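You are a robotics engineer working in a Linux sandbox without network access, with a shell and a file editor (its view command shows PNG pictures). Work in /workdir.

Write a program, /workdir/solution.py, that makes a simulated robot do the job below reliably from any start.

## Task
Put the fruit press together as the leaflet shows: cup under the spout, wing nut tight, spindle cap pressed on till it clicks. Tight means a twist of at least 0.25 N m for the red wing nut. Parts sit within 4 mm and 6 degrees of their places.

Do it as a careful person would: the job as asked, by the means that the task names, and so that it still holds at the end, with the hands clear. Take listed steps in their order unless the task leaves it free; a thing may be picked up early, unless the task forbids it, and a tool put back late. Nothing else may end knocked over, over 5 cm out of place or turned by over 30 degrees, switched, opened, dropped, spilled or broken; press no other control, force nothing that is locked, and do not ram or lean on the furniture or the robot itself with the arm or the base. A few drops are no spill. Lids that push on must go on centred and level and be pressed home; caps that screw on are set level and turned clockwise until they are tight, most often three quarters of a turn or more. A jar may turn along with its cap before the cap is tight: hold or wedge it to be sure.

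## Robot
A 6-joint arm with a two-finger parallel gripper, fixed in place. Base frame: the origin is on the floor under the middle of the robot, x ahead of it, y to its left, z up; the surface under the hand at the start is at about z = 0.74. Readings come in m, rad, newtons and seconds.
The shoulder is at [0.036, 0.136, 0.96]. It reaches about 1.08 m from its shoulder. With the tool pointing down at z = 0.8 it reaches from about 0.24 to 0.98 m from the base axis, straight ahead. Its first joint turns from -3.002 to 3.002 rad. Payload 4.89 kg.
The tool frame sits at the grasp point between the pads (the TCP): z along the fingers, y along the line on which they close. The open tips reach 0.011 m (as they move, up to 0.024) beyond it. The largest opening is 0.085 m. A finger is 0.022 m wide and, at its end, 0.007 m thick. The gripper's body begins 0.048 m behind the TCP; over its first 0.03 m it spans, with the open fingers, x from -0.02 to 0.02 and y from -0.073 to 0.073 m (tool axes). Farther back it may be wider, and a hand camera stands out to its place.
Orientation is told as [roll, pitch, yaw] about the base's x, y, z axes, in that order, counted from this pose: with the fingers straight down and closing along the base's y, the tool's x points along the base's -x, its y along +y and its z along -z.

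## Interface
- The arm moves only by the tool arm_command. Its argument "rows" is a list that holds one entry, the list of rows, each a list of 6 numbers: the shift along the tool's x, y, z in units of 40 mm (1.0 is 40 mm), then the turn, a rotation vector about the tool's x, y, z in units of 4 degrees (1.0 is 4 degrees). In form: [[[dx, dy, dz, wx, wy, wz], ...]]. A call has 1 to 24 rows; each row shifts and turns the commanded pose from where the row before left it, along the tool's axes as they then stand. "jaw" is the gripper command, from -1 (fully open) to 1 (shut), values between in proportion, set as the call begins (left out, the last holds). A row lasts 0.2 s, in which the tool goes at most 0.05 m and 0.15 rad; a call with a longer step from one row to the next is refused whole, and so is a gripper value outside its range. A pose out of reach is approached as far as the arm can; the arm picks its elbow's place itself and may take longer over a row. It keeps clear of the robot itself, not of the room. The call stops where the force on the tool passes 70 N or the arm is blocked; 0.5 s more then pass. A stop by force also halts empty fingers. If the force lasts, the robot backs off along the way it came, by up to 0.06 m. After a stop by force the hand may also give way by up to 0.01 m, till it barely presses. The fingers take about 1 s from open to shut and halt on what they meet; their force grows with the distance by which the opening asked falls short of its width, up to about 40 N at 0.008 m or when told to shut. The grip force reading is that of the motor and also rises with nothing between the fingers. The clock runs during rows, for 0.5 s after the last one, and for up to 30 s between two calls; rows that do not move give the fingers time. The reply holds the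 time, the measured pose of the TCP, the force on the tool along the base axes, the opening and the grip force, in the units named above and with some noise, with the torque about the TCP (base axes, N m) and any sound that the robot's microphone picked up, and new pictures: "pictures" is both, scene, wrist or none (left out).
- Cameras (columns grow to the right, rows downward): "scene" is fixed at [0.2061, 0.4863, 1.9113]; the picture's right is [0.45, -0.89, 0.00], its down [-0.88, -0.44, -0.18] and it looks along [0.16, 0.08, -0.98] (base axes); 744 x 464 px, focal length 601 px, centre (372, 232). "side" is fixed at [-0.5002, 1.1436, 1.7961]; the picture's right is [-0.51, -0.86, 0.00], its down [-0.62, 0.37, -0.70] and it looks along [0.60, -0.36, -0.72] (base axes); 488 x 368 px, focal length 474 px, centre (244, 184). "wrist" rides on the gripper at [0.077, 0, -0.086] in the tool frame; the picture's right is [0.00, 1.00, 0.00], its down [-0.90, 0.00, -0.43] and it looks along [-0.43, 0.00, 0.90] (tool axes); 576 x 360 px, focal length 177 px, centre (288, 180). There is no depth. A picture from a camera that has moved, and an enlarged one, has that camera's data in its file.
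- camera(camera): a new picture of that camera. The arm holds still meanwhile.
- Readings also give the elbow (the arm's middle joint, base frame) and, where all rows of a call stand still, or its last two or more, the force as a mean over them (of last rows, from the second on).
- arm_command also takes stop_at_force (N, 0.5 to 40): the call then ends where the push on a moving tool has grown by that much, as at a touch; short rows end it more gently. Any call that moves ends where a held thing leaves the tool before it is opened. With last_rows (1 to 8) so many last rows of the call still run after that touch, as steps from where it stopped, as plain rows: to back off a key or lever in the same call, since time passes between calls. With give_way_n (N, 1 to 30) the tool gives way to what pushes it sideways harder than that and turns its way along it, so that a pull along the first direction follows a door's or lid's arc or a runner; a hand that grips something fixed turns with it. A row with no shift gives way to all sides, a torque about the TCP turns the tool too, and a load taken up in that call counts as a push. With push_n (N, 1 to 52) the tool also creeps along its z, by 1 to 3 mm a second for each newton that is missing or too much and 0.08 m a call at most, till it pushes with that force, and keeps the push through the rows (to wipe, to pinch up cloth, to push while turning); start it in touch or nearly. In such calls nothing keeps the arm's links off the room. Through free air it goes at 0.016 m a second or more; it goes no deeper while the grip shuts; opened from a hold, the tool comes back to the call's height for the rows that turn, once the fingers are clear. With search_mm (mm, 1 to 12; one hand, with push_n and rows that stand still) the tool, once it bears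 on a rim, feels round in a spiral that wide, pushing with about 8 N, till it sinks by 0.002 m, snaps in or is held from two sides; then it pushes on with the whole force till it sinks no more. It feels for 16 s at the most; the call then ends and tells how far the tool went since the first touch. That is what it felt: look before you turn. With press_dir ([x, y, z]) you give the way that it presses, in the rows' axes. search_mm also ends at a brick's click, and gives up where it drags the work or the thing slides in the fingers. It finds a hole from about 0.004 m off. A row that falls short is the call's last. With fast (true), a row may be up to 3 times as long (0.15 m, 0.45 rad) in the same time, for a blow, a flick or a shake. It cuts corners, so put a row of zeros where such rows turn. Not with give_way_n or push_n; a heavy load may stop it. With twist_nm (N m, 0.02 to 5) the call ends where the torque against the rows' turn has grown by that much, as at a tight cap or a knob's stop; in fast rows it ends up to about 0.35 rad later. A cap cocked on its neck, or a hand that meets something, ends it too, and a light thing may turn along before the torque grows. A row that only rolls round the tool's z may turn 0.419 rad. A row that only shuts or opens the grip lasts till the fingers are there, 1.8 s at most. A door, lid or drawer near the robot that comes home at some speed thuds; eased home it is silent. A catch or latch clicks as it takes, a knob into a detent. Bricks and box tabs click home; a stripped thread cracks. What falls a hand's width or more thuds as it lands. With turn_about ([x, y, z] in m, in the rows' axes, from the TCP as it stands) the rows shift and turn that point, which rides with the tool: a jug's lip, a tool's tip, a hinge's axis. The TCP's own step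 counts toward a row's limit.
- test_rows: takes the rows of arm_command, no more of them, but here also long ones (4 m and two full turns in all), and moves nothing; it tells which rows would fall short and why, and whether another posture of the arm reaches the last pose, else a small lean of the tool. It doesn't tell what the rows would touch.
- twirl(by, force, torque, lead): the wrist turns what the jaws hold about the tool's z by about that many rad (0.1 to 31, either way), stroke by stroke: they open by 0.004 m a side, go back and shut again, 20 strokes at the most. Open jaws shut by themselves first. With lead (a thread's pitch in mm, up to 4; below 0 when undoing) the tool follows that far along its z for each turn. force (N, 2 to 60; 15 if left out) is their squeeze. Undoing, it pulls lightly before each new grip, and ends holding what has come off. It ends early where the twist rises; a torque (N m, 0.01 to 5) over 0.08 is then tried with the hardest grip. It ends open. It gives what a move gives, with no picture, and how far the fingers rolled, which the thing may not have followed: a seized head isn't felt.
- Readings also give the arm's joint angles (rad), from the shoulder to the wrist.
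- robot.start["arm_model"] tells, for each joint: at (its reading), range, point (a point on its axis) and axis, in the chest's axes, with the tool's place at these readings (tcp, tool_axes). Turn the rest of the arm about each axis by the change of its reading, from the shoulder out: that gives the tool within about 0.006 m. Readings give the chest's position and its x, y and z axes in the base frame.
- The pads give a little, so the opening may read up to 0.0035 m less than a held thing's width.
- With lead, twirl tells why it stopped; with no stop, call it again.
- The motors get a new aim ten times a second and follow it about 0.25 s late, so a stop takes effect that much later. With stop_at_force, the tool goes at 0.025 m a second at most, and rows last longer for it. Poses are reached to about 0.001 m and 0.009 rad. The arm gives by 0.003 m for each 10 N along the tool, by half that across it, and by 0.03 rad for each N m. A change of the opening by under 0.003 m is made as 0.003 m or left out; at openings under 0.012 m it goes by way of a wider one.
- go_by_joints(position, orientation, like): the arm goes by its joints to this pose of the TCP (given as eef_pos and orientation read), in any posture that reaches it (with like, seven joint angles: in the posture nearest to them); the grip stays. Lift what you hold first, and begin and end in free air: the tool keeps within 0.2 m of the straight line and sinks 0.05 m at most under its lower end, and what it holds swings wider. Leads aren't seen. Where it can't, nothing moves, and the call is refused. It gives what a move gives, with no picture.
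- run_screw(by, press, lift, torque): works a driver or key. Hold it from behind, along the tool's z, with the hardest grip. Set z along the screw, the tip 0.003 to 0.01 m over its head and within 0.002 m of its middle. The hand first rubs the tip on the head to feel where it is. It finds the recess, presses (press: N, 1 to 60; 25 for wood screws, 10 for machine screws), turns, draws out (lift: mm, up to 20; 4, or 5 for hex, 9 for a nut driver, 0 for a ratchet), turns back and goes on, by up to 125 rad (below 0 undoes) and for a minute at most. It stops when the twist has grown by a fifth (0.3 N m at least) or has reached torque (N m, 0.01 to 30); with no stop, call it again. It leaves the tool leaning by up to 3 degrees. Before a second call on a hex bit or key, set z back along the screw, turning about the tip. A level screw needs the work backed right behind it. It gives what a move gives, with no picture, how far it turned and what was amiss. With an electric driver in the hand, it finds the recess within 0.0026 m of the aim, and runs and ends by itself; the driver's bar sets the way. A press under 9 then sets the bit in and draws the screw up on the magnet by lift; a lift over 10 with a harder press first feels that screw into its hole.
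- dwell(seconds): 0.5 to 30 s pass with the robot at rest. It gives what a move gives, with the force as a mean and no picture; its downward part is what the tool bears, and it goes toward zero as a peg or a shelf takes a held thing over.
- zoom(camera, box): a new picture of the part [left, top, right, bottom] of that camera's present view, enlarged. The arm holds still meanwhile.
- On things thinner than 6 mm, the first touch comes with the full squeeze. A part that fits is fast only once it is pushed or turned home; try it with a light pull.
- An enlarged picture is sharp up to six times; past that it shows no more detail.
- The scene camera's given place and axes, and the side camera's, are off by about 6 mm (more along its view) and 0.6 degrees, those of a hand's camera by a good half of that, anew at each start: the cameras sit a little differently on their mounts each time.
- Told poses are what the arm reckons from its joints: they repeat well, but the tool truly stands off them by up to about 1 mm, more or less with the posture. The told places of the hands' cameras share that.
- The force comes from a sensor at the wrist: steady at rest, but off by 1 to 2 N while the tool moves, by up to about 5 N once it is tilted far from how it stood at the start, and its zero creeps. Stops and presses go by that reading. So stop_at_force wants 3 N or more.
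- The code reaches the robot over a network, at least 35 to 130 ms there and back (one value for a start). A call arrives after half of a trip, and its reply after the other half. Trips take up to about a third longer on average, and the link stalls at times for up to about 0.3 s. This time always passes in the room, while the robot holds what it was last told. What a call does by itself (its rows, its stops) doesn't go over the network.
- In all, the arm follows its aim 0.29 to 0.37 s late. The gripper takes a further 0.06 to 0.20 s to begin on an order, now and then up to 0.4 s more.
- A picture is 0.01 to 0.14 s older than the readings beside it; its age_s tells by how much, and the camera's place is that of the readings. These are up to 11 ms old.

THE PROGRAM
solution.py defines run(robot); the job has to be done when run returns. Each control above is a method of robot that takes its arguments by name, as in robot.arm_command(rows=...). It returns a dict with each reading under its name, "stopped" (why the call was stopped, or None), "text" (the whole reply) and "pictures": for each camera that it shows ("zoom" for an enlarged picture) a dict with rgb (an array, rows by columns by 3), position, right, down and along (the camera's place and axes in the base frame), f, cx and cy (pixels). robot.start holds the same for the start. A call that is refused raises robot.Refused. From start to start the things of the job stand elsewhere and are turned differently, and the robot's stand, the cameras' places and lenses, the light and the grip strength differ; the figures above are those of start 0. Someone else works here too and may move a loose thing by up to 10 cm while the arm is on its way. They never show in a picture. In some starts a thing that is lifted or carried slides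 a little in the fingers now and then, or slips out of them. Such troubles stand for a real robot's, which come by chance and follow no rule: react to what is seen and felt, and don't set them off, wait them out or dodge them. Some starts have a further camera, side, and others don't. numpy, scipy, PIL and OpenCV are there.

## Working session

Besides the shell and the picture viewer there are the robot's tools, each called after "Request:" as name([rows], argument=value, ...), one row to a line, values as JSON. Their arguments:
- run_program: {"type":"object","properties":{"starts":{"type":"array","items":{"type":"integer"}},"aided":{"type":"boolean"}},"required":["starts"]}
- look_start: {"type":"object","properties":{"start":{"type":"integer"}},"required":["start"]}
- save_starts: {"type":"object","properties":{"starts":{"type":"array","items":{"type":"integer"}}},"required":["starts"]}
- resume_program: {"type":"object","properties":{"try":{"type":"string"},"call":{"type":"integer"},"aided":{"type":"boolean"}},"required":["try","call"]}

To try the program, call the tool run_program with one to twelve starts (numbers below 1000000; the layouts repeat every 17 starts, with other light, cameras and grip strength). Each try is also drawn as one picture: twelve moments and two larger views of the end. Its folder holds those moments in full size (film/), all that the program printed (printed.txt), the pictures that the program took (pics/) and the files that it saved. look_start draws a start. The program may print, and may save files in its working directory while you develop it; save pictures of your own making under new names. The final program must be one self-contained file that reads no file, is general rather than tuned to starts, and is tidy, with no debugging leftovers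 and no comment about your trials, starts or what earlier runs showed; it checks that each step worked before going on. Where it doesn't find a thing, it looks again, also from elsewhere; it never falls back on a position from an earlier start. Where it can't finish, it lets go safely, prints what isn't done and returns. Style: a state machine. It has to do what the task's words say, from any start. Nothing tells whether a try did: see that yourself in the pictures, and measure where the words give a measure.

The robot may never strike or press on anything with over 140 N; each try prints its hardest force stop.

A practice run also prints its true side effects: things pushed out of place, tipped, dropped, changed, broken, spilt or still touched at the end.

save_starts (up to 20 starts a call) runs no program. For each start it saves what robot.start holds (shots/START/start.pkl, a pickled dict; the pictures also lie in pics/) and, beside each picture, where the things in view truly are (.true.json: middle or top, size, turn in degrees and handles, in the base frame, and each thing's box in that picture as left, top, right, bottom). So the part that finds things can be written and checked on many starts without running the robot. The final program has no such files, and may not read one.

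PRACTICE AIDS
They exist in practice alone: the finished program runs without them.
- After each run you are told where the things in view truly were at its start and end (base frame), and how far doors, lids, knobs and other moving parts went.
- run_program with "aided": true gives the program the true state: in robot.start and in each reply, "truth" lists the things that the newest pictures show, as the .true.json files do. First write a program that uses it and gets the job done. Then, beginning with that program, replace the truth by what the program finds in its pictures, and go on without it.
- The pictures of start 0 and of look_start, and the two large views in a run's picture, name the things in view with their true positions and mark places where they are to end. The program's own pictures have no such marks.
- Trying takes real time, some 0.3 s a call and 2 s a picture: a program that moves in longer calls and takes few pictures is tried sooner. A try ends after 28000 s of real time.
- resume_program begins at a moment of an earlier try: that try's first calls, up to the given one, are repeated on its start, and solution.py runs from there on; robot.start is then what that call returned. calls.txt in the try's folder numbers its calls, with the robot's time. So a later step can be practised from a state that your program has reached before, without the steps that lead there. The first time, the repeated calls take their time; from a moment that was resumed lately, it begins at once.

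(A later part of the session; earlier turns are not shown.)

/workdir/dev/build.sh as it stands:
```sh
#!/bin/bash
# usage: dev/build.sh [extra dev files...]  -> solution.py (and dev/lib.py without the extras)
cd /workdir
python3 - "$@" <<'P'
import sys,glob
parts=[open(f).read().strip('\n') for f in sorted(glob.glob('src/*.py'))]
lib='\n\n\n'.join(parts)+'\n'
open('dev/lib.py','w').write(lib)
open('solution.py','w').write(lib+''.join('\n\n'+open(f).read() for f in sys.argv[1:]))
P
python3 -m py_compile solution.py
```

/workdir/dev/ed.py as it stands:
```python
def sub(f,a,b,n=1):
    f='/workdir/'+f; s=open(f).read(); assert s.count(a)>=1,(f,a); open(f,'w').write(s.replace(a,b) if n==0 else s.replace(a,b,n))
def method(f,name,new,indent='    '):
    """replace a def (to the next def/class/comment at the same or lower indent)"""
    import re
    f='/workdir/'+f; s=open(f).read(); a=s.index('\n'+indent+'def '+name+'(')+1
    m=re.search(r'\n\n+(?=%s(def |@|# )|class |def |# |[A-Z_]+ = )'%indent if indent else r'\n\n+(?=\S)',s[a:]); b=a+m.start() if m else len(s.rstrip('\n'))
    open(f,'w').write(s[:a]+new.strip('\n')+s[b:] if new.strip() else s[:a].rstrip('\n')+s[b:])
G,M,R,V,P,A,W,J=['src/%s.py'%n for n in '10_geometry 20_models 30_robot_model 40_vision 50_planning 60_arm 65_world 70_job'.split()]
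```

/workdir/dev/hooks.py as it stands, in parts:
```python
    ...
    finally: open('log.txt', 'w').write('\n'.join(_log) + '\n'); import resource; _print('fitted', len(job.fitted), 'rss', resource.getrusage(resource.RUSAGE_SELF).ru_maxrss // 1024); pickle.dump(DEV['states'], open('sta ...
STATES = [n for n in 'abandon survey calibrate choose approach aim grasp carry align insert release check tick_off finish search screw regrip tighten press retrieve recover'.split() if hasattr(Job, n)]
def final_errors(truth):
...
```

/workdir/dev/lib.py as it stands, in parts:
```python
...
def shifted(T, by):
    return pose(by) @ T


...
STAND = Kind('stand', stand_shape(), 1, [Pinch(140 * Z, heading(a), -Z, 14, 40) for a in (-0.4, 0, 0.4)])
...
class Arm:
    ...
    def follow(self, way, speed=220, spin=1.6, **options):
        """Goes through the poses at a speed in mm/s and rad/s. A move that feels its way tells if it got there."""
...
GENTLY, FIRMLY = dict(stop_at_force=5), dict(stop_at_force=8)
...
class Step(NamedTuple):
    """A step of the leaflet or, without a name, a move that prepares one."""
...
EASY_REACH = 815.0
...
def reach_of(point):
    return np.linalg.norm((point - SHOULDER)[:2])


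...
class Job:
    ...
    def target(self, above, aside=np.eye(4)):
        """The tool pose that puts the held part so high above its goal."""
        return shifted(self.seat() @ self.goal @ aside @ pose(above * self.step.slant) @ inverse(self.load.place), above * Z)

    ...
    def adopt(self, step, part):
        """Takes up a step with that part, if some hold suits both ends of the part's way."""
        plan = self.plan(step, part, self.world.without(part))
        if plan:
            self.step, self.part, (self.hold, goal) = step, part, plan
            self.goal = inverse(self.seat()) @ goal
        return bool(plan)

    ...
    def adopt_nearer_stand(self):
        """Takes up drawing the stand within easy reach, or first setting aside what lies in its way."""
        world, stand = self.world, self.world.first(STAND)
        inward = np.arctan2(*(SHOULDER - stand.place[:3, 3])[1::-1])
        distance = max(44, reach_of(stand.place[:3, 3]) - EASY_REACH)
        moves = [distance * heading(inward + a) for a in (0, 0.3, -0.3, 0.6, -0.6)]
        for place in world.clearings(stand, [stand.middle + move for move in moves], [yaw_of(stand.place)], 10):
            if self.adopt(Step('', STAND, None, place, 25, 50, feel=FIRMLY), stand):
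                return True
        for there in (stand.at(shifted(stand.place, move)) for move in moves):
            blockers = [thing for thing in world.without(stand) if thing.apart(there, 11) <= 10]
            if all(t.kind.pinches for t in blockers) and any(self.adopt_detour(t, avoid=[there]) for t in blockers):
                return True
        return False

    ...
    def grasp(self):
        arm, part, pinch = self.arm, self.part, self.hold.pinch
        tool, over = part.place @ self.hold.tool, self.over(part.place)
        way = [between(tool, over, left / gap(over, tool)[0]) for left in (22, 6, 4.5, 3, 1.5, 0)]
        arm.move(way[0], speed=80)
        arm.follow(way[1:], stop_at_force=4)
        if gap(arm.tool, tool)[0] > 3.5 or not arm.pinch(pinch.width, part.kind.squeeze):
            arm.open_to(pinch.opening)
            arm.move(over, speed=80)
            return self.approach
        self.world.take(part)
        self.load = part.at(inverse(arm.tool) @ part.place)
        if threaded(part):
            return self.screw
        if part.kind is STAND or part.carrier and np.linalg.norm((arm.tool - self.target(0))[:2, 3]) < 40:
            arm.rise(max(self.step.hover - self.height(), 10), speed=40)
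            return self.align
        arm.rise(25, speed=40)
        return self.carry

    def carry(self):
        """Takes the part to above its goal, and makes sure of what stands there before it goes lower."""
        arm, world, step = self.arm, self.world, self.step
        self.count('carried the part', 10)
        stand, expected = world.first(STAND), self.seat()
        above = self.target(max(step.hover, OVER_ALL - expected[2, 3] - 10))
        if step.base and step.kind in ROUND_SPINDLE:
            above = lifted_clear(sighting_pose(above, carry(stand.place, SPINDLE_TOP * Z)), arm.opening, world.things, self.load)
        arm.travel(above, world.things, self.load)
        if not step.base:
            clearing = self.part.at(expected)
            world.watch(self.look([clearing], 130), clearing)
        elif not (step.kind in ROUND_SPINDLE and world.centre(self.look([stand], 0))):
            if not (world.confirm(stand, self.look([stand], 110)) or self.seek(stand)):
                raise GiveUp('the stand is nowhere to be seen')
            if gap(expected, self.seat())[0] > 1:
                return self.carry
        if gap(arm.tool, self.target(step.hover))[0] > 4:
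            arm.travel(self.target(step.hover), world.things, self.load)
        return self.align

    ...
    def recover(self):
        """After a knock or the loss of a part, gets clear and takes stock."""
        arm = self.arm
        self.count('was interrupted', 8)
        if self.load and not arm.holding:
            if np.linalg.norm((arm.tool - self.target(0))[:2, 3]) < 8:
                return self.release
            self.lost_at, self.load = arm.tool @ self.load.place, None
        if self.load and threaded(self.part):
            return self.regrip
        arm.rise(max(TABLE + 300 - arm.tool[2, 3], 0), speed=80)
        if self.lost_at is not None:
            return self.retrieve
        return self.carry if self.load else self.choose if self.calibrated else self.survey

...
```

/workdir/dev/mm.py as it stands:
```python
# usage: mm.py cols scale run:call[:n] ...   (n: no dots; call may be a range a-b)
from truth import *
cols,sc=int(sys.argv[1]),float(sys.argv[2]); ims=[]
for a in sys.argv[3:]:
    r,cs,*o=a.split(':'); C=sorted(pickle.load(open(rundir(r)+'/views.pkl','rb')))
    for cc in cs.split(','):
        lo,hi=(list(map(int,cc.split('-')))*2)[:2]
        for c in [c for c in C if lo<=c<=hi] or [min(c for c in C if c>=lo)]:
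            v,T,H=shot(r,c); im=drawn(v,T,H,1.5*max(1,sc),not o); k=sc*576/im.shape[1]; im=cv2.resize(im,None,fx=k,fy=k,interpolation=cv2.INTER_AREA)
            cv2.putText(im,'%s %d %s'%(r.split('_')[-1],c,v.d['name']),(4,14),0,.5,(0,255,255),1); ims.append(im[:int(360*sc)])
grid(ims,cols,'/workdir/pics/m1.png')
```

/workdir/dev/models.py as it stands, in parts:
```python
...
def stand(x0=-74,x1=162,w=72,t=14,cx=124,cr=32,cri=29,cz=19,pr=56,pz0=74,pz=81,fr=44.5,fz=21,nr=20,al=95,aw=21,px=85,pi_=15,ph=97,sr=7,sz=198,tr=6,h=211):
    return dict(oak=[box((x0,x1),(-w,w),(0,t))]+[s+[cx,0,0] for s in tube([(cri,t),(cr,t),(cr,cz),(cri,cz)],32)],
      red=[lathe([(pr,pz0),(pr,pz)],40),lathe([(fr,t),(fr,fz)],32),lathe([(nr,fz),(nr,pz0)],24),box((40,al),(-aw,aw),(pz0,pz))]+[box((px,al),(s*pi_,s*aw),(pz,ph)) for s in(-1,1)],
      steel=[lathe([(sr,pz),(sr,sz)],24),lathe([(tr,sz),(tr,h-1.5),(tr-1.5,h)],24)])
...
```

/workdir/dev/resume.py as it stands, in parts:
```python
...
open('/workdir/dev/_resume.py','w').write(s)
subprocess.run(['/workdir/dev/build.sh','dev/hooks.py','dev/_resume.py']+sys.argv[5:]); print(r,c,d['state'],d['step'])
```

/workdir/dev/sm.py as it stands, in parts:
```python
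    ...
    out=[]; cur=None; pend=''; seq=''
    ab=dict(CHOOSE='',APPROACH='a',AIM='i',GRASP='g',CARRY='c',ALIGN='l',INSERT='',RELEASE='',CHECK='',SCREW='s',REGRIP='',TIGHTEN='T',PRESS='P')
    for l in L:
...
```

Request:
run_program(starts=[110,116], aided=true)

```text
start 110: the program ran to its end; ended at 115 s after 44 calls; force stops 0; side effects: press stand is still touched; picture: runs/023_start110/film.png
truly, at the start (base frame, m): press stand middle [0.432, 0.704, 0.845], turned -49.0 degrees; blue juice cup middle [0.436, 0.456, 0.766], turned -169.0 degrees; white juice pan middle [0.104, 0.958, 0.751], turned -22.0 degrees; hoop cage middle [0.177, 0.713, 0.773], turned -44.0 degrees; stave middle [0.565, 0.653, 0.792], turned -65.0 degrees; stave middle [0.583, 0.612, 0.792], turned -65.0 degrees; stave middle [0.602, 0.572, 0.792], turned -65.0 degrees; stave middle [0.621, 0.531, 0.792], turned -65.0 degrees; stave middle [0.64, 0.49, 0.792], turned -65.0 degrees; stave middle [0.608, 0.673, 0.792], turned -65.0 degrees; stave middle [0.627, 0.632, 0.792], turned -65.0 degrees; stave middle [0.646, 0.592, 0.792], turned -65.0 degrees; stave middle [0.664, 0.551, 0.792], turned -65.0 degrees; stave middle [0.683, 0.51, 0.792], turned -65.0 degrees; half-round pressing board middle [0.518, 0.506, 0.761], turned -49.0 degrees; pressing block middle [0.779, 0.287, 0.759], turned -171.0 degrees
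truly, at the end (base frame, m): press stand middle [0.431, 0.713, 0.986], turned -57.0 degrees; blue juice cup middle [0.436, 0.456, 0.766], turned -169.0 degrees; white juice pan middle [0.104, 0.958, 0.751], turned -22.0 degrees; hoop cage middle [0.177, 0.713, 0.773], turned -44.0 degrees; stave middle [0.565, 0.653, 0.792], turned -65.0 degrees; stave middle [0.583, 0.612, 0.792], turned -65.0 degrees; stave middle [0.602, 0.572, 0.792], turned -65.0 degrees; stave middle [0.621, 0.531, 0.792], turned -65.0 degrees; stave middle [0.64, 0.49, 0.792], turned -65.0 degrees; stave middle [0.608, 0.673, 0.792], turned -65.0 degrees; stave middle [0.627, 0.632, 0.792], turned -65.0 degrees; stave middle [0.646, 0.592, 0.792], turned -65.0 degrees; stave middle [0.664, 0.551, 0.792], turned -65.0 degrees; stave middle [0.683, 0.51, 0.792], turned -65.0 degrees; half-round pressing board middle [0.518, 0.506, 0.761], turned -49.0 degrees; pressing block middle [0.779, 0.287, 0.759], turned -171.0 degrees
!Traceback (most recent call last):
  File "solution.py", line 1863, in run
    job.run()
    ~~~~~~~^^
  File "solution.py", line 1274, in run
    state = state()
  File "solution.py", line 1832, in g
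    try: return f(job)
                ~^^^^^
  File "solution.py", line 1554, in carry
    stand, expected = world.first(STAND), self.seat()
                      ~~~~~~~~~~~^^^^^^^
  File "solution.py", line 1079, in first
    return self.all_of(kind)[0]
           ~~~~~~~~~~~~~~~~~^^^
IndexError: list index out of range

fitted 0 rss 356

start 116: the program ran to its end; ended at 141 s after 63 calls; force stops 0; side effects: none; picture: runs/023_start116/film.png
truly, at the start (base frame, m): press stand middle [0.549, 0.648, 0.845], turned -44.0 degrees; blue juice cup middle [0.539, 0.448, 0.766], turned 43.0 degrees; white juice pan middle [0.158, 0.907, 0.751], turned -29.0 degrees; hoop cage middle [0.416, 0.857, 0.773], turned -106.0 degrees; stave middle [0.644, 0.559, 0.792], turned -45.0 degrees; stave middle [0.676, 0.528, 0.792], turned -45.0 degrees; stave middle [0.708, 0.496, 0.792], turned -45.0 degrees; stave middle [0.74, 0.464, 0.792], turned -45.0 degrees; stave middle [0.771, 0.432, 0.792], turned -45.0 degrees; stave middle [0.678, 0.593, 0.792], turned -45.0 degrees; stave middle [0.71, 0.561, 0.792], turned -45.0 degrees; stave middle [0.742, 0.53, 0.792], turned -45.0 degrees; stave middle [0.774, 0.498, 0.792], turned -45.0 degrees; stave middle [0.805, 0.466, 0.792], turned -45.0 degrees; half-round pressing board middle [0.609, 0.497, 0.761], turned -40.0 degrees; pressing block middle [0.95, 0.495, 0.759], turned 41.0 degrees
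truly, at the end (base frame, m): press stand middle [0.481, 0.554, 0.845], turned -31.0 degrees; blue juice cup middle [0.539, 0.448, 0.766], turned 43.0 degrees; white juice pan middle [0.158, 0.907, 0.751], turned -29.0 degrees; hoop cage middle [0.416, 0.857, 0.773], turned -106.0 degrees; stave middle [0.644, 0.559, 0.792], turned -45.0 degrees; stave middle [0.676, 0.528, 0.792], turned -45.0 degrees; stave middle [0.708, 0.496, 0.792], turned -45.0 degrees; stave middle [0.74, 0.464, 0.792], turned -45.0 degrees; stave middle [0.771, 0.432, 0.792], turned -45.0 degrees; stave middle [0.678, 0.593, 0.792], turned -45.0 degrees; stave middle [0.71, 0.561, 0.792], turned -45.0 degrees; stave middle [0.742, 0.53, 0.792], turned -45.0 degrees; stave middle [0.774, 0.498, 0.792], turned -45.0 degrees; stave middle [0.805, 0.466, 0.792], turned -45.0 degrees; half-round pressing board middle [0.611, 0.497, 0.761], turned -40.0 degrees; pressing block middle [0.95, 0.495, 0.759], turned 41.0 degrees
fitted 0 rss 356
```

```bash
cd /workdir && for s in 110 116; do awk '/^~stand CHOOSE/{p=1} p' runs/023_start$s/log.txt | cut -c1-190 | head -52; done; cd dev; python3 mm.py 3 1 023_start110:30-44 023_start116:36-50
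```

```text
~stand CHOOSE #33-33 cpu0.1 pitch -0 tip [  0.   0. 140.] roll -1.0/1.2
   #34 t95.1 jaw=0.06 z74.0 F [0.0, 0.1, -0.6] M [-0.01, 0.01, -0.02] w40.0/0N 
~stand APPROACH #33-37 cpu0.9 stand:0.57 cage:0.47,0.47,0.47,0.46 cap:0.47,0.47,0.46,0.19 dcage[-18.2 -4.1 0.0 | -0.0 -0.0 3.2] dcap[0.1 -1.4 -0.0 | 0.0 -0.0 -0.0] Tstand(-0.3 1.0 -0.0 0 t0)
~stand AIM #37-39 cpu0.1 stand:0.52 dstand[-0.0 -0.0 0.0 | 0.0 0.0 0.0] Tstand(-0.3 1.0 -0.0 0 t0) Tstand(-0.3 1.0 -0.0 0 t0)
   #41 t108.1 stop_at_force=4.00 z164.8 F [0.0, 0.2, 0.2] M [-0.03, 0.01, 0.0] w40.0/0N 
   #42 t109.5 jaw=0.84 z165.0 F [-2.5, -1.2, 0.4] M [0.03, 0.01, -0.01] w15.2/33N 
~stand GRASP #39-43 cpu0.0
~stand RECOVER #43-44 cpu0.0
~stand RECOVER #44-44 cpu0.0
~stand CARRY #44-44 cpu0.0
!Traceback (most recent call last):
  File "solution.py", line 1863, in run
    job.run()
    ~~~~~~~^^
  File "solution.py", line 1274, in run
    state = state()
  File "solution.py", line 1832, in g
    try: return f(job)
                ~^^^^^
  File "solution.py", line 1554, in carry
    stand, expected = world.first(STAND), self.seat()
                      ~~~~~~~~~~~^^^^^^^
  File "solution.py", line 1079, in first
    return self.all_of(kind)[0]
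           ~~~~~~~~~~~~~~~~~^^^
IndexError: list index out of range

~stand CHOOSE #33-33 cpu0.1 pitch -0 tip [  0.   0. 140.] roll 1.1/-0.3
   #34 t92.3 jaw=0.06 z73.8 F [-0.1, -0.2, -0.5] M [0.03, 0.0, -0.01] w40.0/0N 
~stand APPROACH #33-36 cpu1.3 stand:0.57 rack:0.52 cup:0.35,0.33,0.33,0.13 board:0.47,0.47,0.47,0.17 cap:0.55 drack[-1.4 -2.0 0.0 | 0.0 -0.0 -0.1] dcup[-3.6 -2.0 -0.0 | -0.0 -0.0 0.0] dboard
~stand AIM #36-38 cpu0.2 stand:0.51 dstand[0.3 -0.0 0.0 | 0.0 0.0 0.1] Tstand(-1.0 -0.8 -0.0 0 t0) Tstand(-1.0 -0.8 -0.0 0 t0)
   #40 t103.8 stop_at_force=4.00 z164.7 F [-0.2, -0.2, 0.0] M [0.04, -0.03, 0.0] w40.0/0N 
   #41 t105.3 jaw=0.84 z164.8 F [-2.4, -2.9, 0.6] M [-0.01, -0.01, -0.02] w15.2/27N 
~stand GRASP #38-42 cpu0.0
~stand ALIGN #42-44 cpu0.8 Tstand(-6.6 -0.1 25.0 -6 t1)
   #45 t112.3 stop_at_force=8.00 z189.0 F [2.1, 2.3, -15.2] M [0.11, 0.06, -0.1] w14.7/28N stopped in row 5: touch STOP
   short 24.5 [0.0 0.0 0.0 | 0.0 0.0 0.0]
~stand INSERT #44-45 cpu0.0
   #46 t113.6 jaw=0.06 z188.7 F [0.0, -0.3, 0.1] M [0.02, 0.02, -0.02] w39.6/0N 
~stand RELEASE #45-47 cpu0.0
~stand CHECK #47-48 cpu1.3 stand:0.56,0.52,0.16,0.10 dstand[-4.8 4.7 0.0 | 0.0 0.0 5.5] Tstand(0.2 -0.9 0.0 -0 t0) Tstand(0.2 -0.9 0.0 -0 t0)
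~stand CHOOSE #48-48 cpu0.1 pitch -0 tip [  0.   0. 140.] roll 1.0/1.1
   #49 t118.6 jaw=0.06 z259.6 F [0.1, -0.3, 0.1] M [0.03, 0.02, -0.01] w39.6/0N 
~stand APPROACH #48-51 cpu1.4 stand:0.57 rack:0.61 cup:0.35,0.34,0.34,0.11 board:0.57 cap:0.57 wing nut:0.49,0.49,0.49,0.16 drack[1.3 0.1 0.0 | -0.0 0.0 -0.2] dcup[1.7 2.3 -0.0 | 0.0 -0.0 0.
~stand AIM #51-53 cpu0.2 stand:0.50 dstand[-0.0 0.0 0.0 | -0.0 0.0 0.0] Tstand(0.2 -0.9 0.0 -0 t0) Tstand(0.2 -0.9 0.0 -0 t0)
   #55 t127.3 stop_at_force=4.00 z164.7 F [-0.1, -0.4, 0.2] M [0.07, -0.01, 0.01] w39.6/0N 
   #56 t128.9 jaw=0.84 z164.8 F [0.2, 1.3, 1.0] M [0.14, -0.02, -0.01] w15.2/24N 
~stand GRASP #53-57 cpu0.0
~stand ALIGN #57-59 cpu1.4 Tstand(-4.6 -2.1 25.0 -7 t1)
   #60 t135.9 stop_at_force=8.00 z189.9 F [0.5, 2.0, -8.5] M [0.09, 0.01, -0.01] w14.7/23N stopped in row 6: touch STOP
   short 25.4 [0.0 0.0 0.0 | 0.0 0.0 0.0]
~stand INSERT #59-60 cpu0.0
   #61 t138.5 jaw=0.06 z189.9 F [-0.1, -0.5, 0.0] M [0.05, 0.0, 0.0] w39.6/0N 
~stand RELEASE #60-62 cpu0.0
~stand CHECK #62-63 cpu1.2 stand:0.54,0.38,0.17,0.14 dstand[-4.7 2.2 0.0 | -0.0 0.0 6.7] Tstand(0.0 -0.7 0.0 -1 t0) Tstand(0.0 -0.7 0.0 -1 t0)
cup CHOOSE #63-63 cpu0.4 pitch -0 tip [ 0.  0. 30.] roll 0.0/1.0
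```

View /workdir/pics/m1.png

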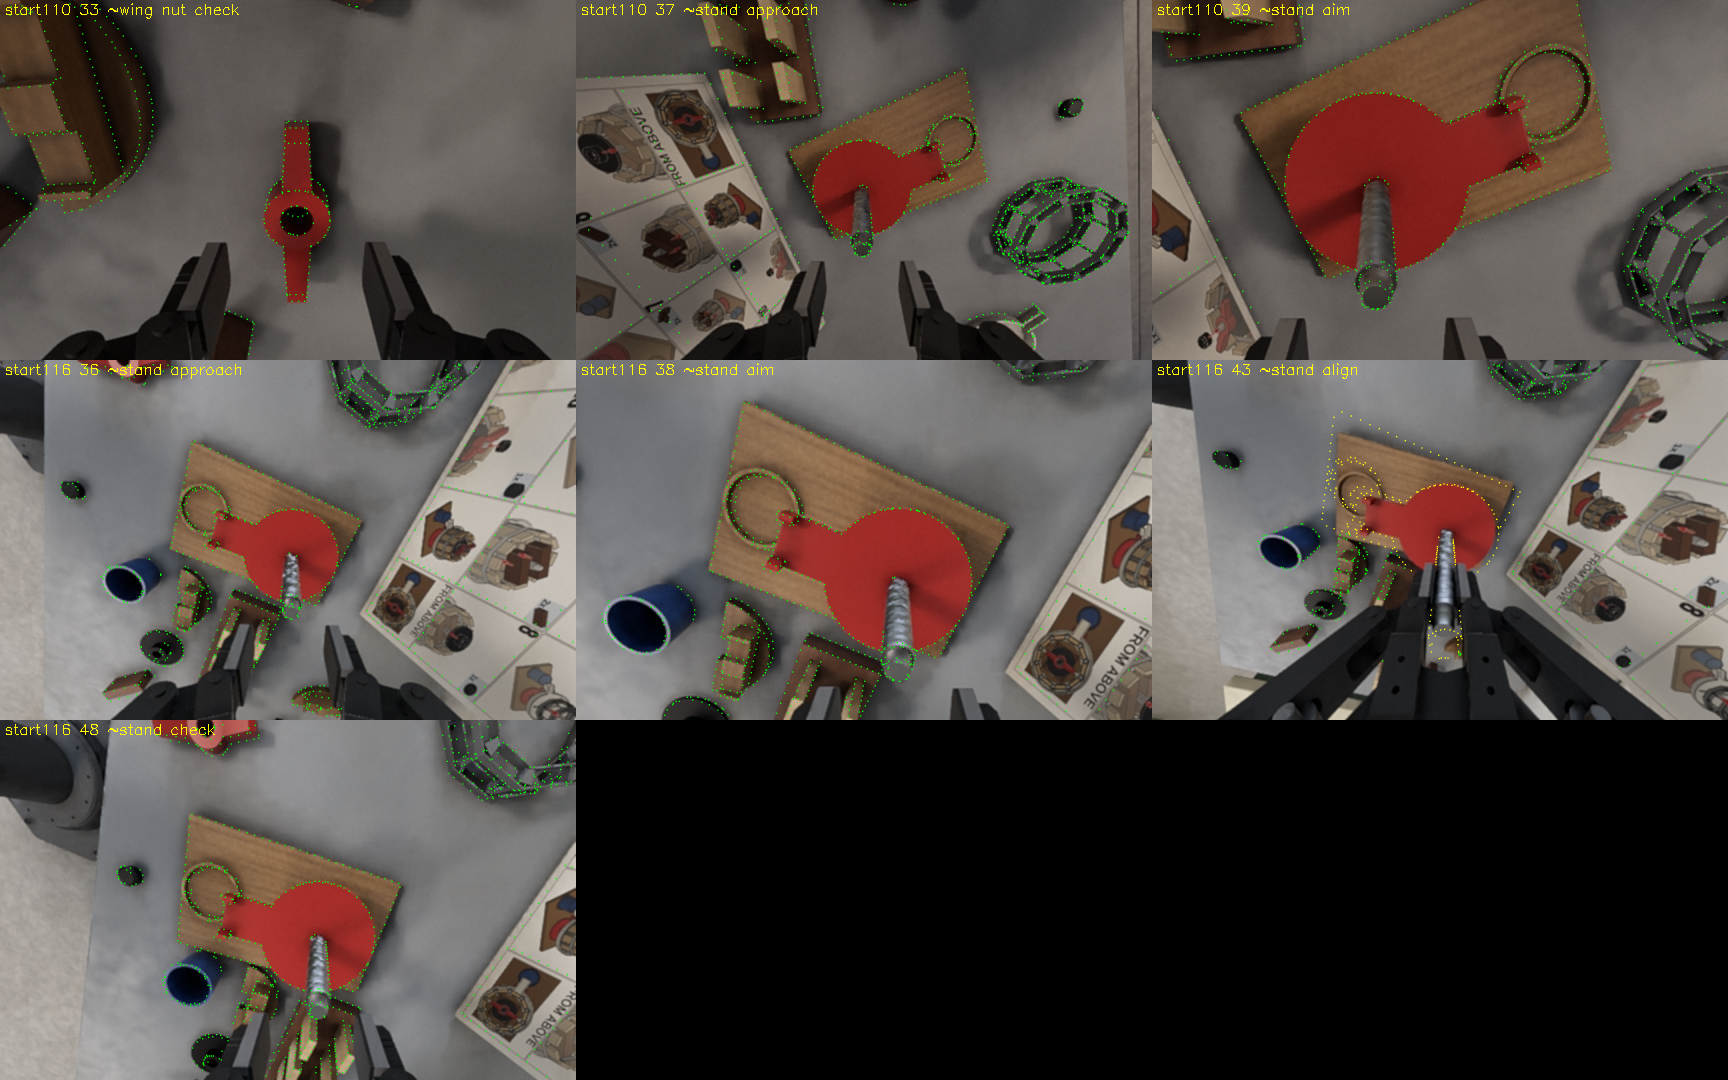

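```bash
cd /workdir/dev && cat > _e.py <<'EOF'
from ed import *
sub(J,"self.adopt(Step('', STAND, None, place, 25, 50, feel=FIRMLY), stand)","self.adopt(Step('', STAND, None, place, 25), stand)")
sub(J,"distance = max(44, reach_of(stand.place[:3, 3]) - EASY_REACH)","distance = max(44, reach_of(stand.place[:3, 3]) - EASY_REACH + 12)")
sub(J,'''        if part.kind is STAND or part.carrier and np.linalg''','''        if part.kind is STAND:
            return self.drag
        if part.carrier and np.linalg''')
sub(J,'''    def carry(self):''','''    def drag(self):
        """The stand is too heavy to carry, so the hand takes what it can of its weight and slides it along."""
        self.arm.follow([shifted(tool, 6 * Z) for tool in (self.arm.tool, self.target(0))], speed=25, stop_at_force=35)
        return self.release

    def carry(self):''')
sub(J,'''        if self.load and not arm.holding:
            if np.linalg.norm((arm.tool - self.target(0))[:2, 3]) < 8:
                return self.release
''','''        if self.load and self.part.kind is STAND:
            return self.release
        if self.load and not arm.holding:
            if np.linalg.norm((arm.tool - self.target(0))[:2, 3]) < 8:
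                return self.release
''')
sub('dev/hooks.py','finish search','finish drag')
sub('dev/sm.py',"PRESS='P'","PRESS='P',DRAG='D'")
EOF
python3 _e.py && cd .. && dev/build.sh dev/hooks.py && python3 -c "import solution" && cd dev && python3 sim.py '[3,8,14]' '[None,1,2]' 2>&1 | cut -c1-120
```

```text
3 None ~stand(25/25) cup(25/17) pan(2/10) cage(25/1) stave L-15(25/4) ^board(19/17) board(25/1) ^board(22/18 w70) board(
3 301 ~stand(25/25) *pan@986* stave L-15(25/4) cap L-15(4/2) ok cpu0
3 302 ~stand(25/25) stave L-15(25/4) *block@789* cap L-15(4/2) ok cpu0
8 None ~wing (7/4) ~stand(25/25) cup(25/17) pan(2/10) cage(25/1) ^board(19/17) board(25/1) ^board(22/18 w70) board(25/1)
8 801 ~wing (7/4) ~stand(25/25) *plate@635* ok cpu0
8 802 ~wing (7/4) ~stand(25/25) *cup@623* ok cpu0
14 None ~wing (7/4) ~stand(25/25) cup(23/17) pan(2/11) cage(25/1) ^board(17/17) board(25/1) ^board L-45(15/17) board(25/
14 1401 ~wing (7/4) ~stand(25/25) ^board L-45(15/17) *block@704* ok cpu0
14 1402 ~wing (7/4) ~stand(25/25) *pan@840* ^board L-45(15/17) ok cpu0
```

Request:
run_program(starts=[110,111,112,113,114,115,116,117], aided=true)

```text
start 110: the program ran to its end; ended at 1261 s after 614 calls; force stops 0; side effects: none; picture: runs/024_start110/film.png
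truly, at the start (base frame, m): press stand middle [0.432, 0.704, 0.845], turned -49.0 degrees; blue juice cup middle [0.436, 0.456, 0.766], turned -169.0 degrees; white juice pan middle [0.104, 0.958, 0.751], turned -22.0 degrees; hoop cage middle [0.177, 0.713, 0.773], turned -44.0 degrees; stave middle [0.565, 0.653, 0.792], turned -65.0 degrees; stave middle [0.583, 0.612, 0.792], turned -65.0 degrees; stave middle [0.602, 0.572, 0.792], turned -65.0 degrees; stave middle [0.621, 0.531, 0.792], turned -65.0 degrees; stave middle [0.64, 0.49, 0.792], turned -65.0 degrees; stave middle [0.608, 0.673, 0.792], turned -65.0 degrees; stave middle [0.627, 0.632, 0.792], turned -65.0 degrees; stave middle [0.646, 0.592, 0.792], turned -65.0 degrees; stave middle [0.664, 0.551, 0.792], turned -65.0 degrees; stave middle [0.683, 0.51, 0.792], turned -65.0 degrees; half-round pressing board middle [0.518, 0.506, 0.761], turned -49.0 degrees; pressing block middle [0.779, 0.287, 0.759], turned -171.0 degrees
truly, at the end (base frame, m): press stand middle [0.401, 0.675, 0.845], turned -50.0 degrees; blue juice cup middle [0.338, 0.621, 0.782], turned -159.0 degrees; white juice pan middle [0.419, 0.691, 0.831], turned -50.0 degrees; hoop cage middle [0.434, 0.703, 0.857], turned -50.0 degrees; stave middle [0.372, 0.699, 0.868], turned -86.0 degrees; stave middle [0.381, 0.736, 0.868], turned -122.0 degrees; stave middle [0.41, 0.761, 0.868], turned -158.0 degrees; stave middle [0.481, 0.743, 0.868], turned -50.0 degrees; stave middle [0.449, 0.763, 0.868], turned 166.0 degrees; stave middle [0.419, 0.643, 0.868], turned 166.0 degrees; stave middle [0.386, 0.663, 0.868], turned -50.0 degrees; stave middle [0.457, 0.646, 0.868], turned -158.0 degrees; stave middle [0.486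, 0.67, 0.868], turned -122.0 degrees; stave middle [0.495, 0.707, 0.868], turned -86.0 degrees; half-round pressing board middle [0.412, 0.684, 0.845], turned 130.0 degrees; pressing block middle [0.446, 0.687, 0.879], turned 130.0 degrees
The press is put together.
!cup 1.3/0/0 pan 0.9/0/0 cage 1.3/0/0 board 0.3/-0/0 block 0.3/-0/0 staves(10) 1.6/0/0
fitted 20 rss 354

start 111: the program ran to its end; ended at 1377 s after 647 calls; force stops 0; side effects: none; picture: runs/024_start111/film.png
truly, at the start (base frame, m): press stand middle [0.394, 0.651, 0.845], turned -139.0 degrees; blue juice cup middle [0.373, 0.407, 0.766], turned -9.0 degrees; white juice pan middle [0.174, 0.887, 0.751], turned -139.0 degrees; hoop cage middle [0.127, 0.67, 0.773], turned 47.0 degrees; stave middle [0.564, 0.493, 0.792], turned -45.0 degrees; stave middle [0.596, 0.461, 0.792], turned -45.0 degrees; stave middle [0.627, 0.429, 0.792], turned -45.0 degrees; stave middle [0.659, 0.397, 0.792], turned -45.0 degrees; stave middle [0.69, 0.365, 0.792], turned -45.0 degrees; stave middle [0.598, 0.527, 0.792], turned -45.0 degrees; stave middle [0.63, 0.494, 0.792], turned -45.0 degrees; stave middle [0.661, 0.462, 0.792], turned -45.0 degrees; stave middle [0.693, 0.43, 0.792], turned -45.0 degrees; stave middle [0.725, 0.398, 0.792], turned -45.0 degrees; half-round pressing board middle [0.741, 0.514, 0.761], turned -127.0 degrees; pressing block middle [0.714, 0.256, 0.759], turned 4.0 degrees
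truly, at the end (base frame, m): press stand middle [0.394, 0.651, 0.845], turned -139.0 degrees; blue juice cup middle [0.339, 0.714, 0.782], turned 93.0 degrees; white juice pan middle [0.41, 0.634, 0.831], turned -138.0 degrees; hoop cage middle [0.423, 0.621, 0.857], turned 42.0 degrees; stave middle [0.454, 0.675, 0.868], turned -30.0 degrees; stave middle [0.48, 0.646, 0.868], turned 114.0 degrees; stave middle [0.417, 0.683, 0.868], turned 6.0 degrees; stave middle [0.382, 0.668, 0.868], turned 42.0 degrees; stave middle [0.484, 0.608, 0.868], turned 78.0 degrees; stave middle [0.362, 0.635, 0.868], turned 78.0 degrees; stave middle [0.464, 0.575, 0.868], turned 42.0 degrees; stave middle [0.366, 0.597, 0.868], turned 114.0 degrees; stave middle [0.429, 0.56, 0.868], turned 6.0 degrees; stave middle [0.392, 0.568, 0.868], turned -30.0 degrees; half-round pressing board middle [0.441, 0.598, 0.845], turned -139.0 degrees; pressing block middle [0.406, 0.608, 0.879], turned 41.0 degrees
The press is put together.
!cup 1.6/-0/0 pan 1.3/1/0 cage 2.2/1/0 board 1.1/0/0 block 1.9/-0/0 staves(10) 3.3/1/0
fitted 20 rss 352

start 112: the program ran to its end; ended at 1318 s after 622 calls; force stops 0; side effects: none; picture: runs/024_start112/film.png
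truly, at the start (base frame, m): press stand middle [0.416, 0.694, 0.845], turned 123.0 degrees; blue juice cup middle [0.352, 0.443, 0.766], turned 99.0 degrees; white juice pan middle [0.258, 0.949, 0.751], turned -141.0 degrees; hoop cage middle [0.093, 0.803, 0.773], turned -145.0 degrees; stave middle [0.555, 0.596, 0.792], turned -37.0 degrees; stave middle [0.591, 0.569, 0.792], turned -37.0 degrees; stave middle [0.627, 0.542, 0.792], turned -37.0 degrees; stave middle [0.663, 0.515, 0.792], turned -37.0 degrees; stave middle [0.7, 0.488, 0.792], turned -37.0 degrees; stave middle [0.584, 0.634, 0.792], turned -37.0 degrees; stave middle [0.62, 0.607, 0.792], turned -37.0 degrees; stave middle [0.656, 0.581, 0.792], turned -37.0 degrees; stave middle [0.692, 0.554, 0.792], turned -37.0 degrees; stave middle [0.728, 0.527, 0.792], turned -37.0 degrees; half-round pressing board middle [0.574, 0.469, 0.761], turned -51.0 degrees; pressing block middle [0.651, 0.276, 0.759], turned -174.0 degrees
truly, at the end (base frame, m): press stand middle [0.416, 0.694, 0.845], turned 123.0 degrees; blue juice cup middle [0.486, 0.738, 0.782], turned 101.0 degrees; white juice pan middle [0.396, 0.681, 0.831], turned 124.0 degrees; hoop cage middle [0.38, 0.672, 0.857], turned -167.0 degrees; stave middle [0.405, 0.729, 0.868], turned -23.0 degrees; stave middle [0.434, 0.704, 0.868], turned 121.0 degrees; stave middle [0.366, 0.733, 0.868], turned 13.0 degrees; stave middle [0.442, 0.666, 0.868], turned 85.0 degrees; stave middle [0.334, 0.713, 0.868], turned 49.0 degrees; stave middle [0.427, 0.631, 0.868], turned 49.0 degrees; stave middle [0.319, 0.678, 0.868], turned 85.0 degrees; stave middle [0.394, 0.612, 0.868], turned 13.0 degrees; stave middle [0.327, 0.64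, 0.868], turned 121.0 degrees; stave middle [0.356, 0.615, 0.868], turned -24.0 degrees; half-round pressing board middle [0.404, 0.688, 0.845], turned -57.0 degrees; pressing block middle [0.369, 0.689, 0.879], turned 122.0 degrees
The press is put together.
!cup 1.4/-0/0 pan 0.5/1/0 cage 1.2/-2/0 board 1.6/-0/0 block 1.4/-1/0 staves(10) 3.6/3/0
fitted 20 rss 350

start 113: the program ran to its end; ended at 1266 s after 616 calls; force stops 0; side effects: none; picture: runs/024_start113/film.png
truly, at the start (base frame, m): press stand middle [0.388, 0.61, 0.845], turned -63.0 degrees; blue juice cup middle [0.16, 0.571, 0.766], turned 111.0 degrees; white juice pan middle [0.191, 0.953, 0.751], turned 105.0 degrees; hoop cage middle [0.089, 0.719, 0.773], turned 126.0 degrees; stave middle [0.579, 0.557, 0.792], turned -56.0 degrees; stave middle [0.604, 0.52, 0.792], turned -56.0 degrees; stave middle [0.629, 0.482, 0.792], turned -56.0 degrees; stave middle [0.654, 0.445, 0.792], turned -56.0 degrees; stave middle [0.679, 0.407, 0.792], turned -56.0 degrees; stave middle [0.619, 0.584, 0.792], turned -56.0 degrees; stave middle [0.644, 0.546, 0.792], turned -56.0 degrees; stave middle [0.669, 0.509, 0.792], turned -56.0 degrees; stave middle [0.694, 0.471, 0.792], turned -56.0 degrees; stave middle [0.719, 0.434, 0.792], turned -56.0 degrees; half-round pressing board middle [0.505, 0.424, 0.761], turned 129.0 degrees; pressing block middle [0.633, 0.079, 0.759], turned -156.0 degrees
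truly, at the end (base frame, m): press stand middle [0.388, 0.61, 0.845], turned -63.0 degrees; blue juice cup middle [0.314, 0.573, 0.782], turned 78.0 degrees; white juice pan middle [0.41, 0.621, 0.831], turned -64.0 degrees; hoop cage middle [0.427, 0.63, 0.857], turned 80.0 degrees; stave middle [0.384, 0.674, 0.868], turned -136.0 degrees; stave middle [0.488, 0.619, 0.868], turned 80.0 degrees; stave middle [0.418, 0.691, 0.868], turned 7.0 degrees; stave middle [0.482, 0.657, 0.868], turned 116.0 degrees; stave middle [0.456, 0.684, 0.868], turned -28.0 degrees; stave middle [0.398, 0.575, 0.868], turned 152.0 degrees; stave middle [0.371, 0.603, 0.868], turned 116.0 degrees; stave middle [0.435, 0.568, 0.868], turned 8.0 degrees; stave middle [0.366, 0.641, 0.868], turned 80.0 degrees; stave middle [0.47, 0.585, 0.868], turned 44.0 degrees; half-round pressing board middle [0.401, 0.616, 0.845], turned 117.0 degrees; pressing block middle [0.436, 0.611, 0.879], turned -63.0 degrees
The press is put together.
!cup 1.0/-0/0 pan 1.2/-1/0 cage 1.8/-1/0 board 0.6/-0/0 block 1.5/0/0 staves(10) 2.9/2/0
fitted 20 rss 351

start 114: the program ran to its end; ended at 1302 s after 602 calls; force stops 0; side effects: none; picture: runs/024_start114/film.png
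truly, at the start (base frame, m): press stand middle [0.481, 0.623, 0.845], turned 79.0 degrees; blue juice cup middle [0.417, 0.396, 0.766], turned -78.0 degrees; white juice pan middle [0.247, 0.935, 0.751], turned 54.0 degrees; hoop cage middle [0.13, 0.769, 0.773], turned -42.0 degrees; stave middle [0.649, 0.491, 0.792], turned -44.0 degrees; stave middle [0.681, 0.459, 0.792], turned -44.0 degrees; stave middle [0.714, 0.428, 0.792], turned -44.0 degrees; stave middle [0.746, 0.397, 0.792], turned -44.0 degrees; stave middle [0.779, 0.366, 0.792], turned -44.0 degrees; stave middle [0.682, 0.525, 0.792], turned -44.0 degrees; stave middle [0.714, 0.494, 0.792], turned -44.0 degrees; stave middle [0.747, 0.463, 0.792], turned -44.0 degrees; stave middle [0.779, 0.432, 0.792], turned -44.0 degrees; stave middle [0.812, 0.401, 0.792], turned -44.0 degrees; half-round pressing board middle [0.882, 0.489, 0.761], turned 148.0 degrees; pressing block middle [0.681, 0.235, 0.759], turned -71.0 degrees
truly, at the end (base frame, m): press stand middle [0.481, 0.623, 0.845], turned 79.0 degrees; blue juice cup middle [0.563, 0.607, 0.782], turned -121.0 degrees; white juice pan middle [0.459, 0.628, 0.831], turned 79.0 degrees; hoop cage middle [0.44, 0.63, 0.857], turned -64.0 degrees; stave middle [0.47, 0.685, 0.868], turned -28.0 degrees; stave middle [0.497, 0.657, 0.868], turned 116.0 degrees; stave middle [0.432, 0.691, 0.868], turned 8.0 degrees; stave middle [0.502, 0.619, 0.868], turned 80.0 degrees; stave middle [0.398, 0.674, 0.868], turned 44.0 degrees; stave middle [0.484, 0.585, 0.868], turned 44.0 degrees; stave middle [0.38, 0.64, 0.868], turned 80.0 degrees; stave middle [0.45, 0.569, 0.868], turned 8.0 degrees; stave middle [0.385, 0.602, 0.868], turned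 116.0 degrees; stave middle [0.412, 0.575, 0.868], turned -28.0 degrees; half-round pressing board middle [0.411, 0.636, 0.845], turned 80.0 degrees; pressing block middle [0.445, 0.65, 0.879], turned -100.0 degrees
The press is put together.
!cup 1.5/0/0 pan 1.2/0/0 cage 1.0/1/0 board 1.2/1/0 block 1.6/1/0 staves(10) 3.1/1/0
fitted 20 rss 350

start 115: the program ran to its end; ended at 1302 s after 592 calls; force stops 0; side effects: none; picture: runs/024_start115/film.png
truly, at the start (base frame, m): press stand middle [0.451, 0.662, 0.845], turned 136.0 degrees; blue juice cup middle [0.402, 0.381, 0.766], turned 125.0 degrees; white juice pan middle [0.258, 0.93, 0.751], turned 54.0 degrees; hoop cage middle [0.165, 0.649, 0.773], turned -6.0 degrees; stave middle [0.656, 0.469, 0.792], turned -46.0 degrees; stave middle [0.687, 0.436, 0.792], turned -46.0 degrees; stave middle [0.718, 0.404, 0.792], turned -46.0 degrees; stave middle [0.749, 0.371, 0.792], turned -46.0 degrees; stave middle [0.78, 0.339, 0.792], turned -46.0 degrees; stave middle [0.691, 0.502, 0.792], turned -46.0 degrees; stave middle [0.722, 0.47, 0.792], turned -46.0 degrees; stave middle [0.753, 0.437, 0.792], turned -46.0 degrees; stave middle [0.784, 0.404, 0.792], turned -46.0 degrees; stave middle [0.815, 0.372, 0.792], turned -46.0 degrees; half-round pressing board middle [0.686, 0.222, 0.761], turned -143.0 degrees; pressing block middle [0.751, 0.148, 0.759], turned -29.0 degrees
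truly, at the end (base frame, m): press stand middle [0.451, 0.662, 0.845], turned 136.0 degrees; blue juice cup middle [0.508, 0.722, 0.782], turned 140.0 degrees; white juice pan middle [0.434, 0.645, 0.831], turned 136.0 degrees; hoop cage middle [0.422, 0.632, 0.857], turned -10.0 degrees; stave middle [0.467, 0.675, 0.868], turned 134.0 degrees; stave middle [0.433, 0.694, 0.868], turned -10.0 degrees; stave middle [0.484, 0.641, 0.868], turned 98.0 degrees; stave middle [0.396, 0.688, 0.868], turned 26.0 degrees; stave middle [0.477, 0.603, 0.868], turned 62.0 degrees; stave middle [0.368, 0.662, 0.868], turned 62.0 degrees; stave middle [0.449, 0.576, 0.868], turned 26.0 degrees; stave middle [0.361, 0.624, 0.868], turned 98.0 degrees; stave middle [0.411, 0.571, 0.868], turned -10.0 degrees; stave middle [0.377, 0.59, 0.868], turned 134.0 degrees; half-round pressing board middle [0.442, 0.652, 0.845], turned -44.0 degrees; pressing block middle [0.436, 0.617, 0.879], turned -44.0 degrees
The press is put together.
!cup 1.0/-0/0 pan 0.7/0/0 cage 0.3/-2/0 board 0.7/0/0 block 0.9/0/0 staves(10) 3.6/2/0
fitted 20 rss 351

start 116: the program ran to its end; ended at 1464 s after 689 calls; force stops 0; side effects: none; picture: runs/024_start116/film.png
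truly, at the start (base frame, m): press stand middle [0.549, 0.648, 0.845], turned -44.0 degrees; blue juice cup middle [0.539, 0.448, 0.766], turned 43.0 degrees; white juice pan middle [0.158, 0.907, 0.751], turned -29.0 degrees; hoop cage middle [0.416, 0.857, 0.773], turned -106.0 degrees; stave middle [0.644, 0.559, 0.792], turned -45.0 degrees; stave middle [0.676, 0.528, 0.792], turned -45.0 degrees; stave middle [0.708, 0.496, 0.792], turned -45.0 degrees; stave middle [0.74, 0.464, 0.792], turned -45.0 degrees; stave middle [0.771, 0.432, 0.792], turned -45.0 degrees; stave middle [0.678, 0.593, 0.792], turned -45.0 degrees; stave middle [0.71, 0.561, 0.792], turned -45.0 degrees; stave middle [0.742, 0.53, 0.792], turned -45.0 degrees; stave middle [0.774, 0.498, 0.792], turned -45.0 degrees; stave middle [0.805, 0.466, 0.792], turned -45.0 degrees; half-round pressing board middle [0.609, 0.497, 0.761], turned -40.0 degrees; pressing block middle [0.95, 0.495, 0.759], turned 41.0 degrees
truly, at the end (base frame, m): press stand middle [0.52, 0.609, 0.845], turned -44.0 degrees; blue juice cup middle [0.463, 0.549, 0.782], turned 60.0 degrees; white juice pan middle [0.537, 0.627, 0.831], turned -43.0 degrees; hoop cage middle [0.55, 0.64, 0.857], turned -80.0 degrees; stave middle [0.593, 0.685, 0.868], turned -44.0 degrees; stave middle [0.559, 0.702, 0.868], turned -7.0 degrees; stave middle [0.612, 0.652, 0.868], turned 100.0 degrees; stave middle [0.521, 0.695, 0.868], turned 28.0 degrees; stave middle [0.607, 0.614, 0.868], turned 64.0 degrees; stave middle [0.495, 0.667, 0.868], turned 64.0 degrees; stave middle [0.58, 0.586, 0.868], turned 28.0 degrees; stave middle [0.49, 0.629, 0.868], turned 100.0 degrees; stave middle [0.543, 0.579, 0.868],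 turned -8.0 degrees; stave middle [0.508, 0.596, 0.868], turned -44.0 degrees; half-round pressing board middle [0.53, 0.619, 0.845], turned 137.0 degrees; pressing block middle [0.565, 0.628, 0.879], turned 137.0 degrees
The press is put together.
!cup 1.0/-0/0 pan 1.4/1/0 cage 1.1/0/0 board 0.3/1/0 block 3.0/1/0 staves(10) 2.9/1/0
fitted 20 rss 356

start 117: the program ran to its end; ended at 1310 s after 593 calls; force stops 0; side effects: none; picture: runs/024_start117/film.png
truly, at the start (base frame, m): press stand middle [0.403, 0.682, 0.845], turned -73.0 degrees; blue juice cup middle [0.333, 0.478, 0.766], turned 22.0 degrees; white juice pan middle [0.173, 0.984, 0.751], turned -133.0 degrees; hoop cage middle [0.057, 0.819, 0.773], turned -97.0 degrees; stave middle [0.591, 0.608, 0.792], turned -46.0 degrees; stave middle [0.622, 0.576, 0.792], turned -46.0 degrees; stave middle [0.653, 0.543, 0.792], turned -46.0 degrees; stave middle [0.684, 0.511, 0.792], turned -46.0 degrees; stave middle [0.715, 0.478, 0.792], turned -46.0 degrees; stave middle [0.625, 0.641, 0.792], turned -46.0 degrees; stave middle [0.656, 0.609, 0.792], turned -46.0 degrees; stave middle [0.688, 0.577, 0.792], turned -46.0 degrees; stave middle [0.719, 0.544, 0.792], turned -46.0 degrees; stave middle [0.75, 0.512, 0.792], turned -46.0 degrees; half-round pressing board middle [0.516, 0.5, 0.761], turned -53.0 degrees; pressing block middle [0.427, 0.416, 0.759], turned -74.0 degrees
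truly, at the end (base frame, m): press stand middle [0.403, 0.682, 0.845], turned -73.0 degrees; blue juice cup middle [0.324, 0.657, 0.782], turned -21.0 degrees; white juice pan middle [0.427, 0.689, 0.831], turned -73.0 degrees; hoop cage middle [0.444, 0.693, 0.857], turned -144.0 degrees; stave middle [0.408, 0.743, 0.868], turned 36.0 degrees; stave middle [0.445, 0.755, 0.868], turned 0.0 degrees; stave middle [0.481, 0.743, 0.868], turned -36.0 degrees; stave middle [0.503, 0.712, 0.868], turned 108.0 degrees; stave middle [0.503, 0.674, 0.868], turned 72.0 degrees; stave middle [0.444, 0.632, 0.868], turned 0.0 degrees; stave middle [0.385, 0.713, 0.868], turned 72.0 degrees; stave middle [0.48, 0.643, 0.868], turned 35.0 degrees; stave middle [0.385, 0.674, 0.868], turned 108.0 degrees; stave middle [0.407, 0.644, 0.868], turned -36.0 degrees; half-round pressing board middle [0.417, 0.685, 0.845], turned 108.0 degrees; pressing block middle [0.435, 0.712, 0.879], turned -72.0 degrees
The press is put together.
!cup 1.2/0/0 pan 1.5/0/0 cage 1.5/1/0 board 0.8/1/0 block 2.7/1/0 staves(10) 2.4/1/0
fitted 20 rss 356
```

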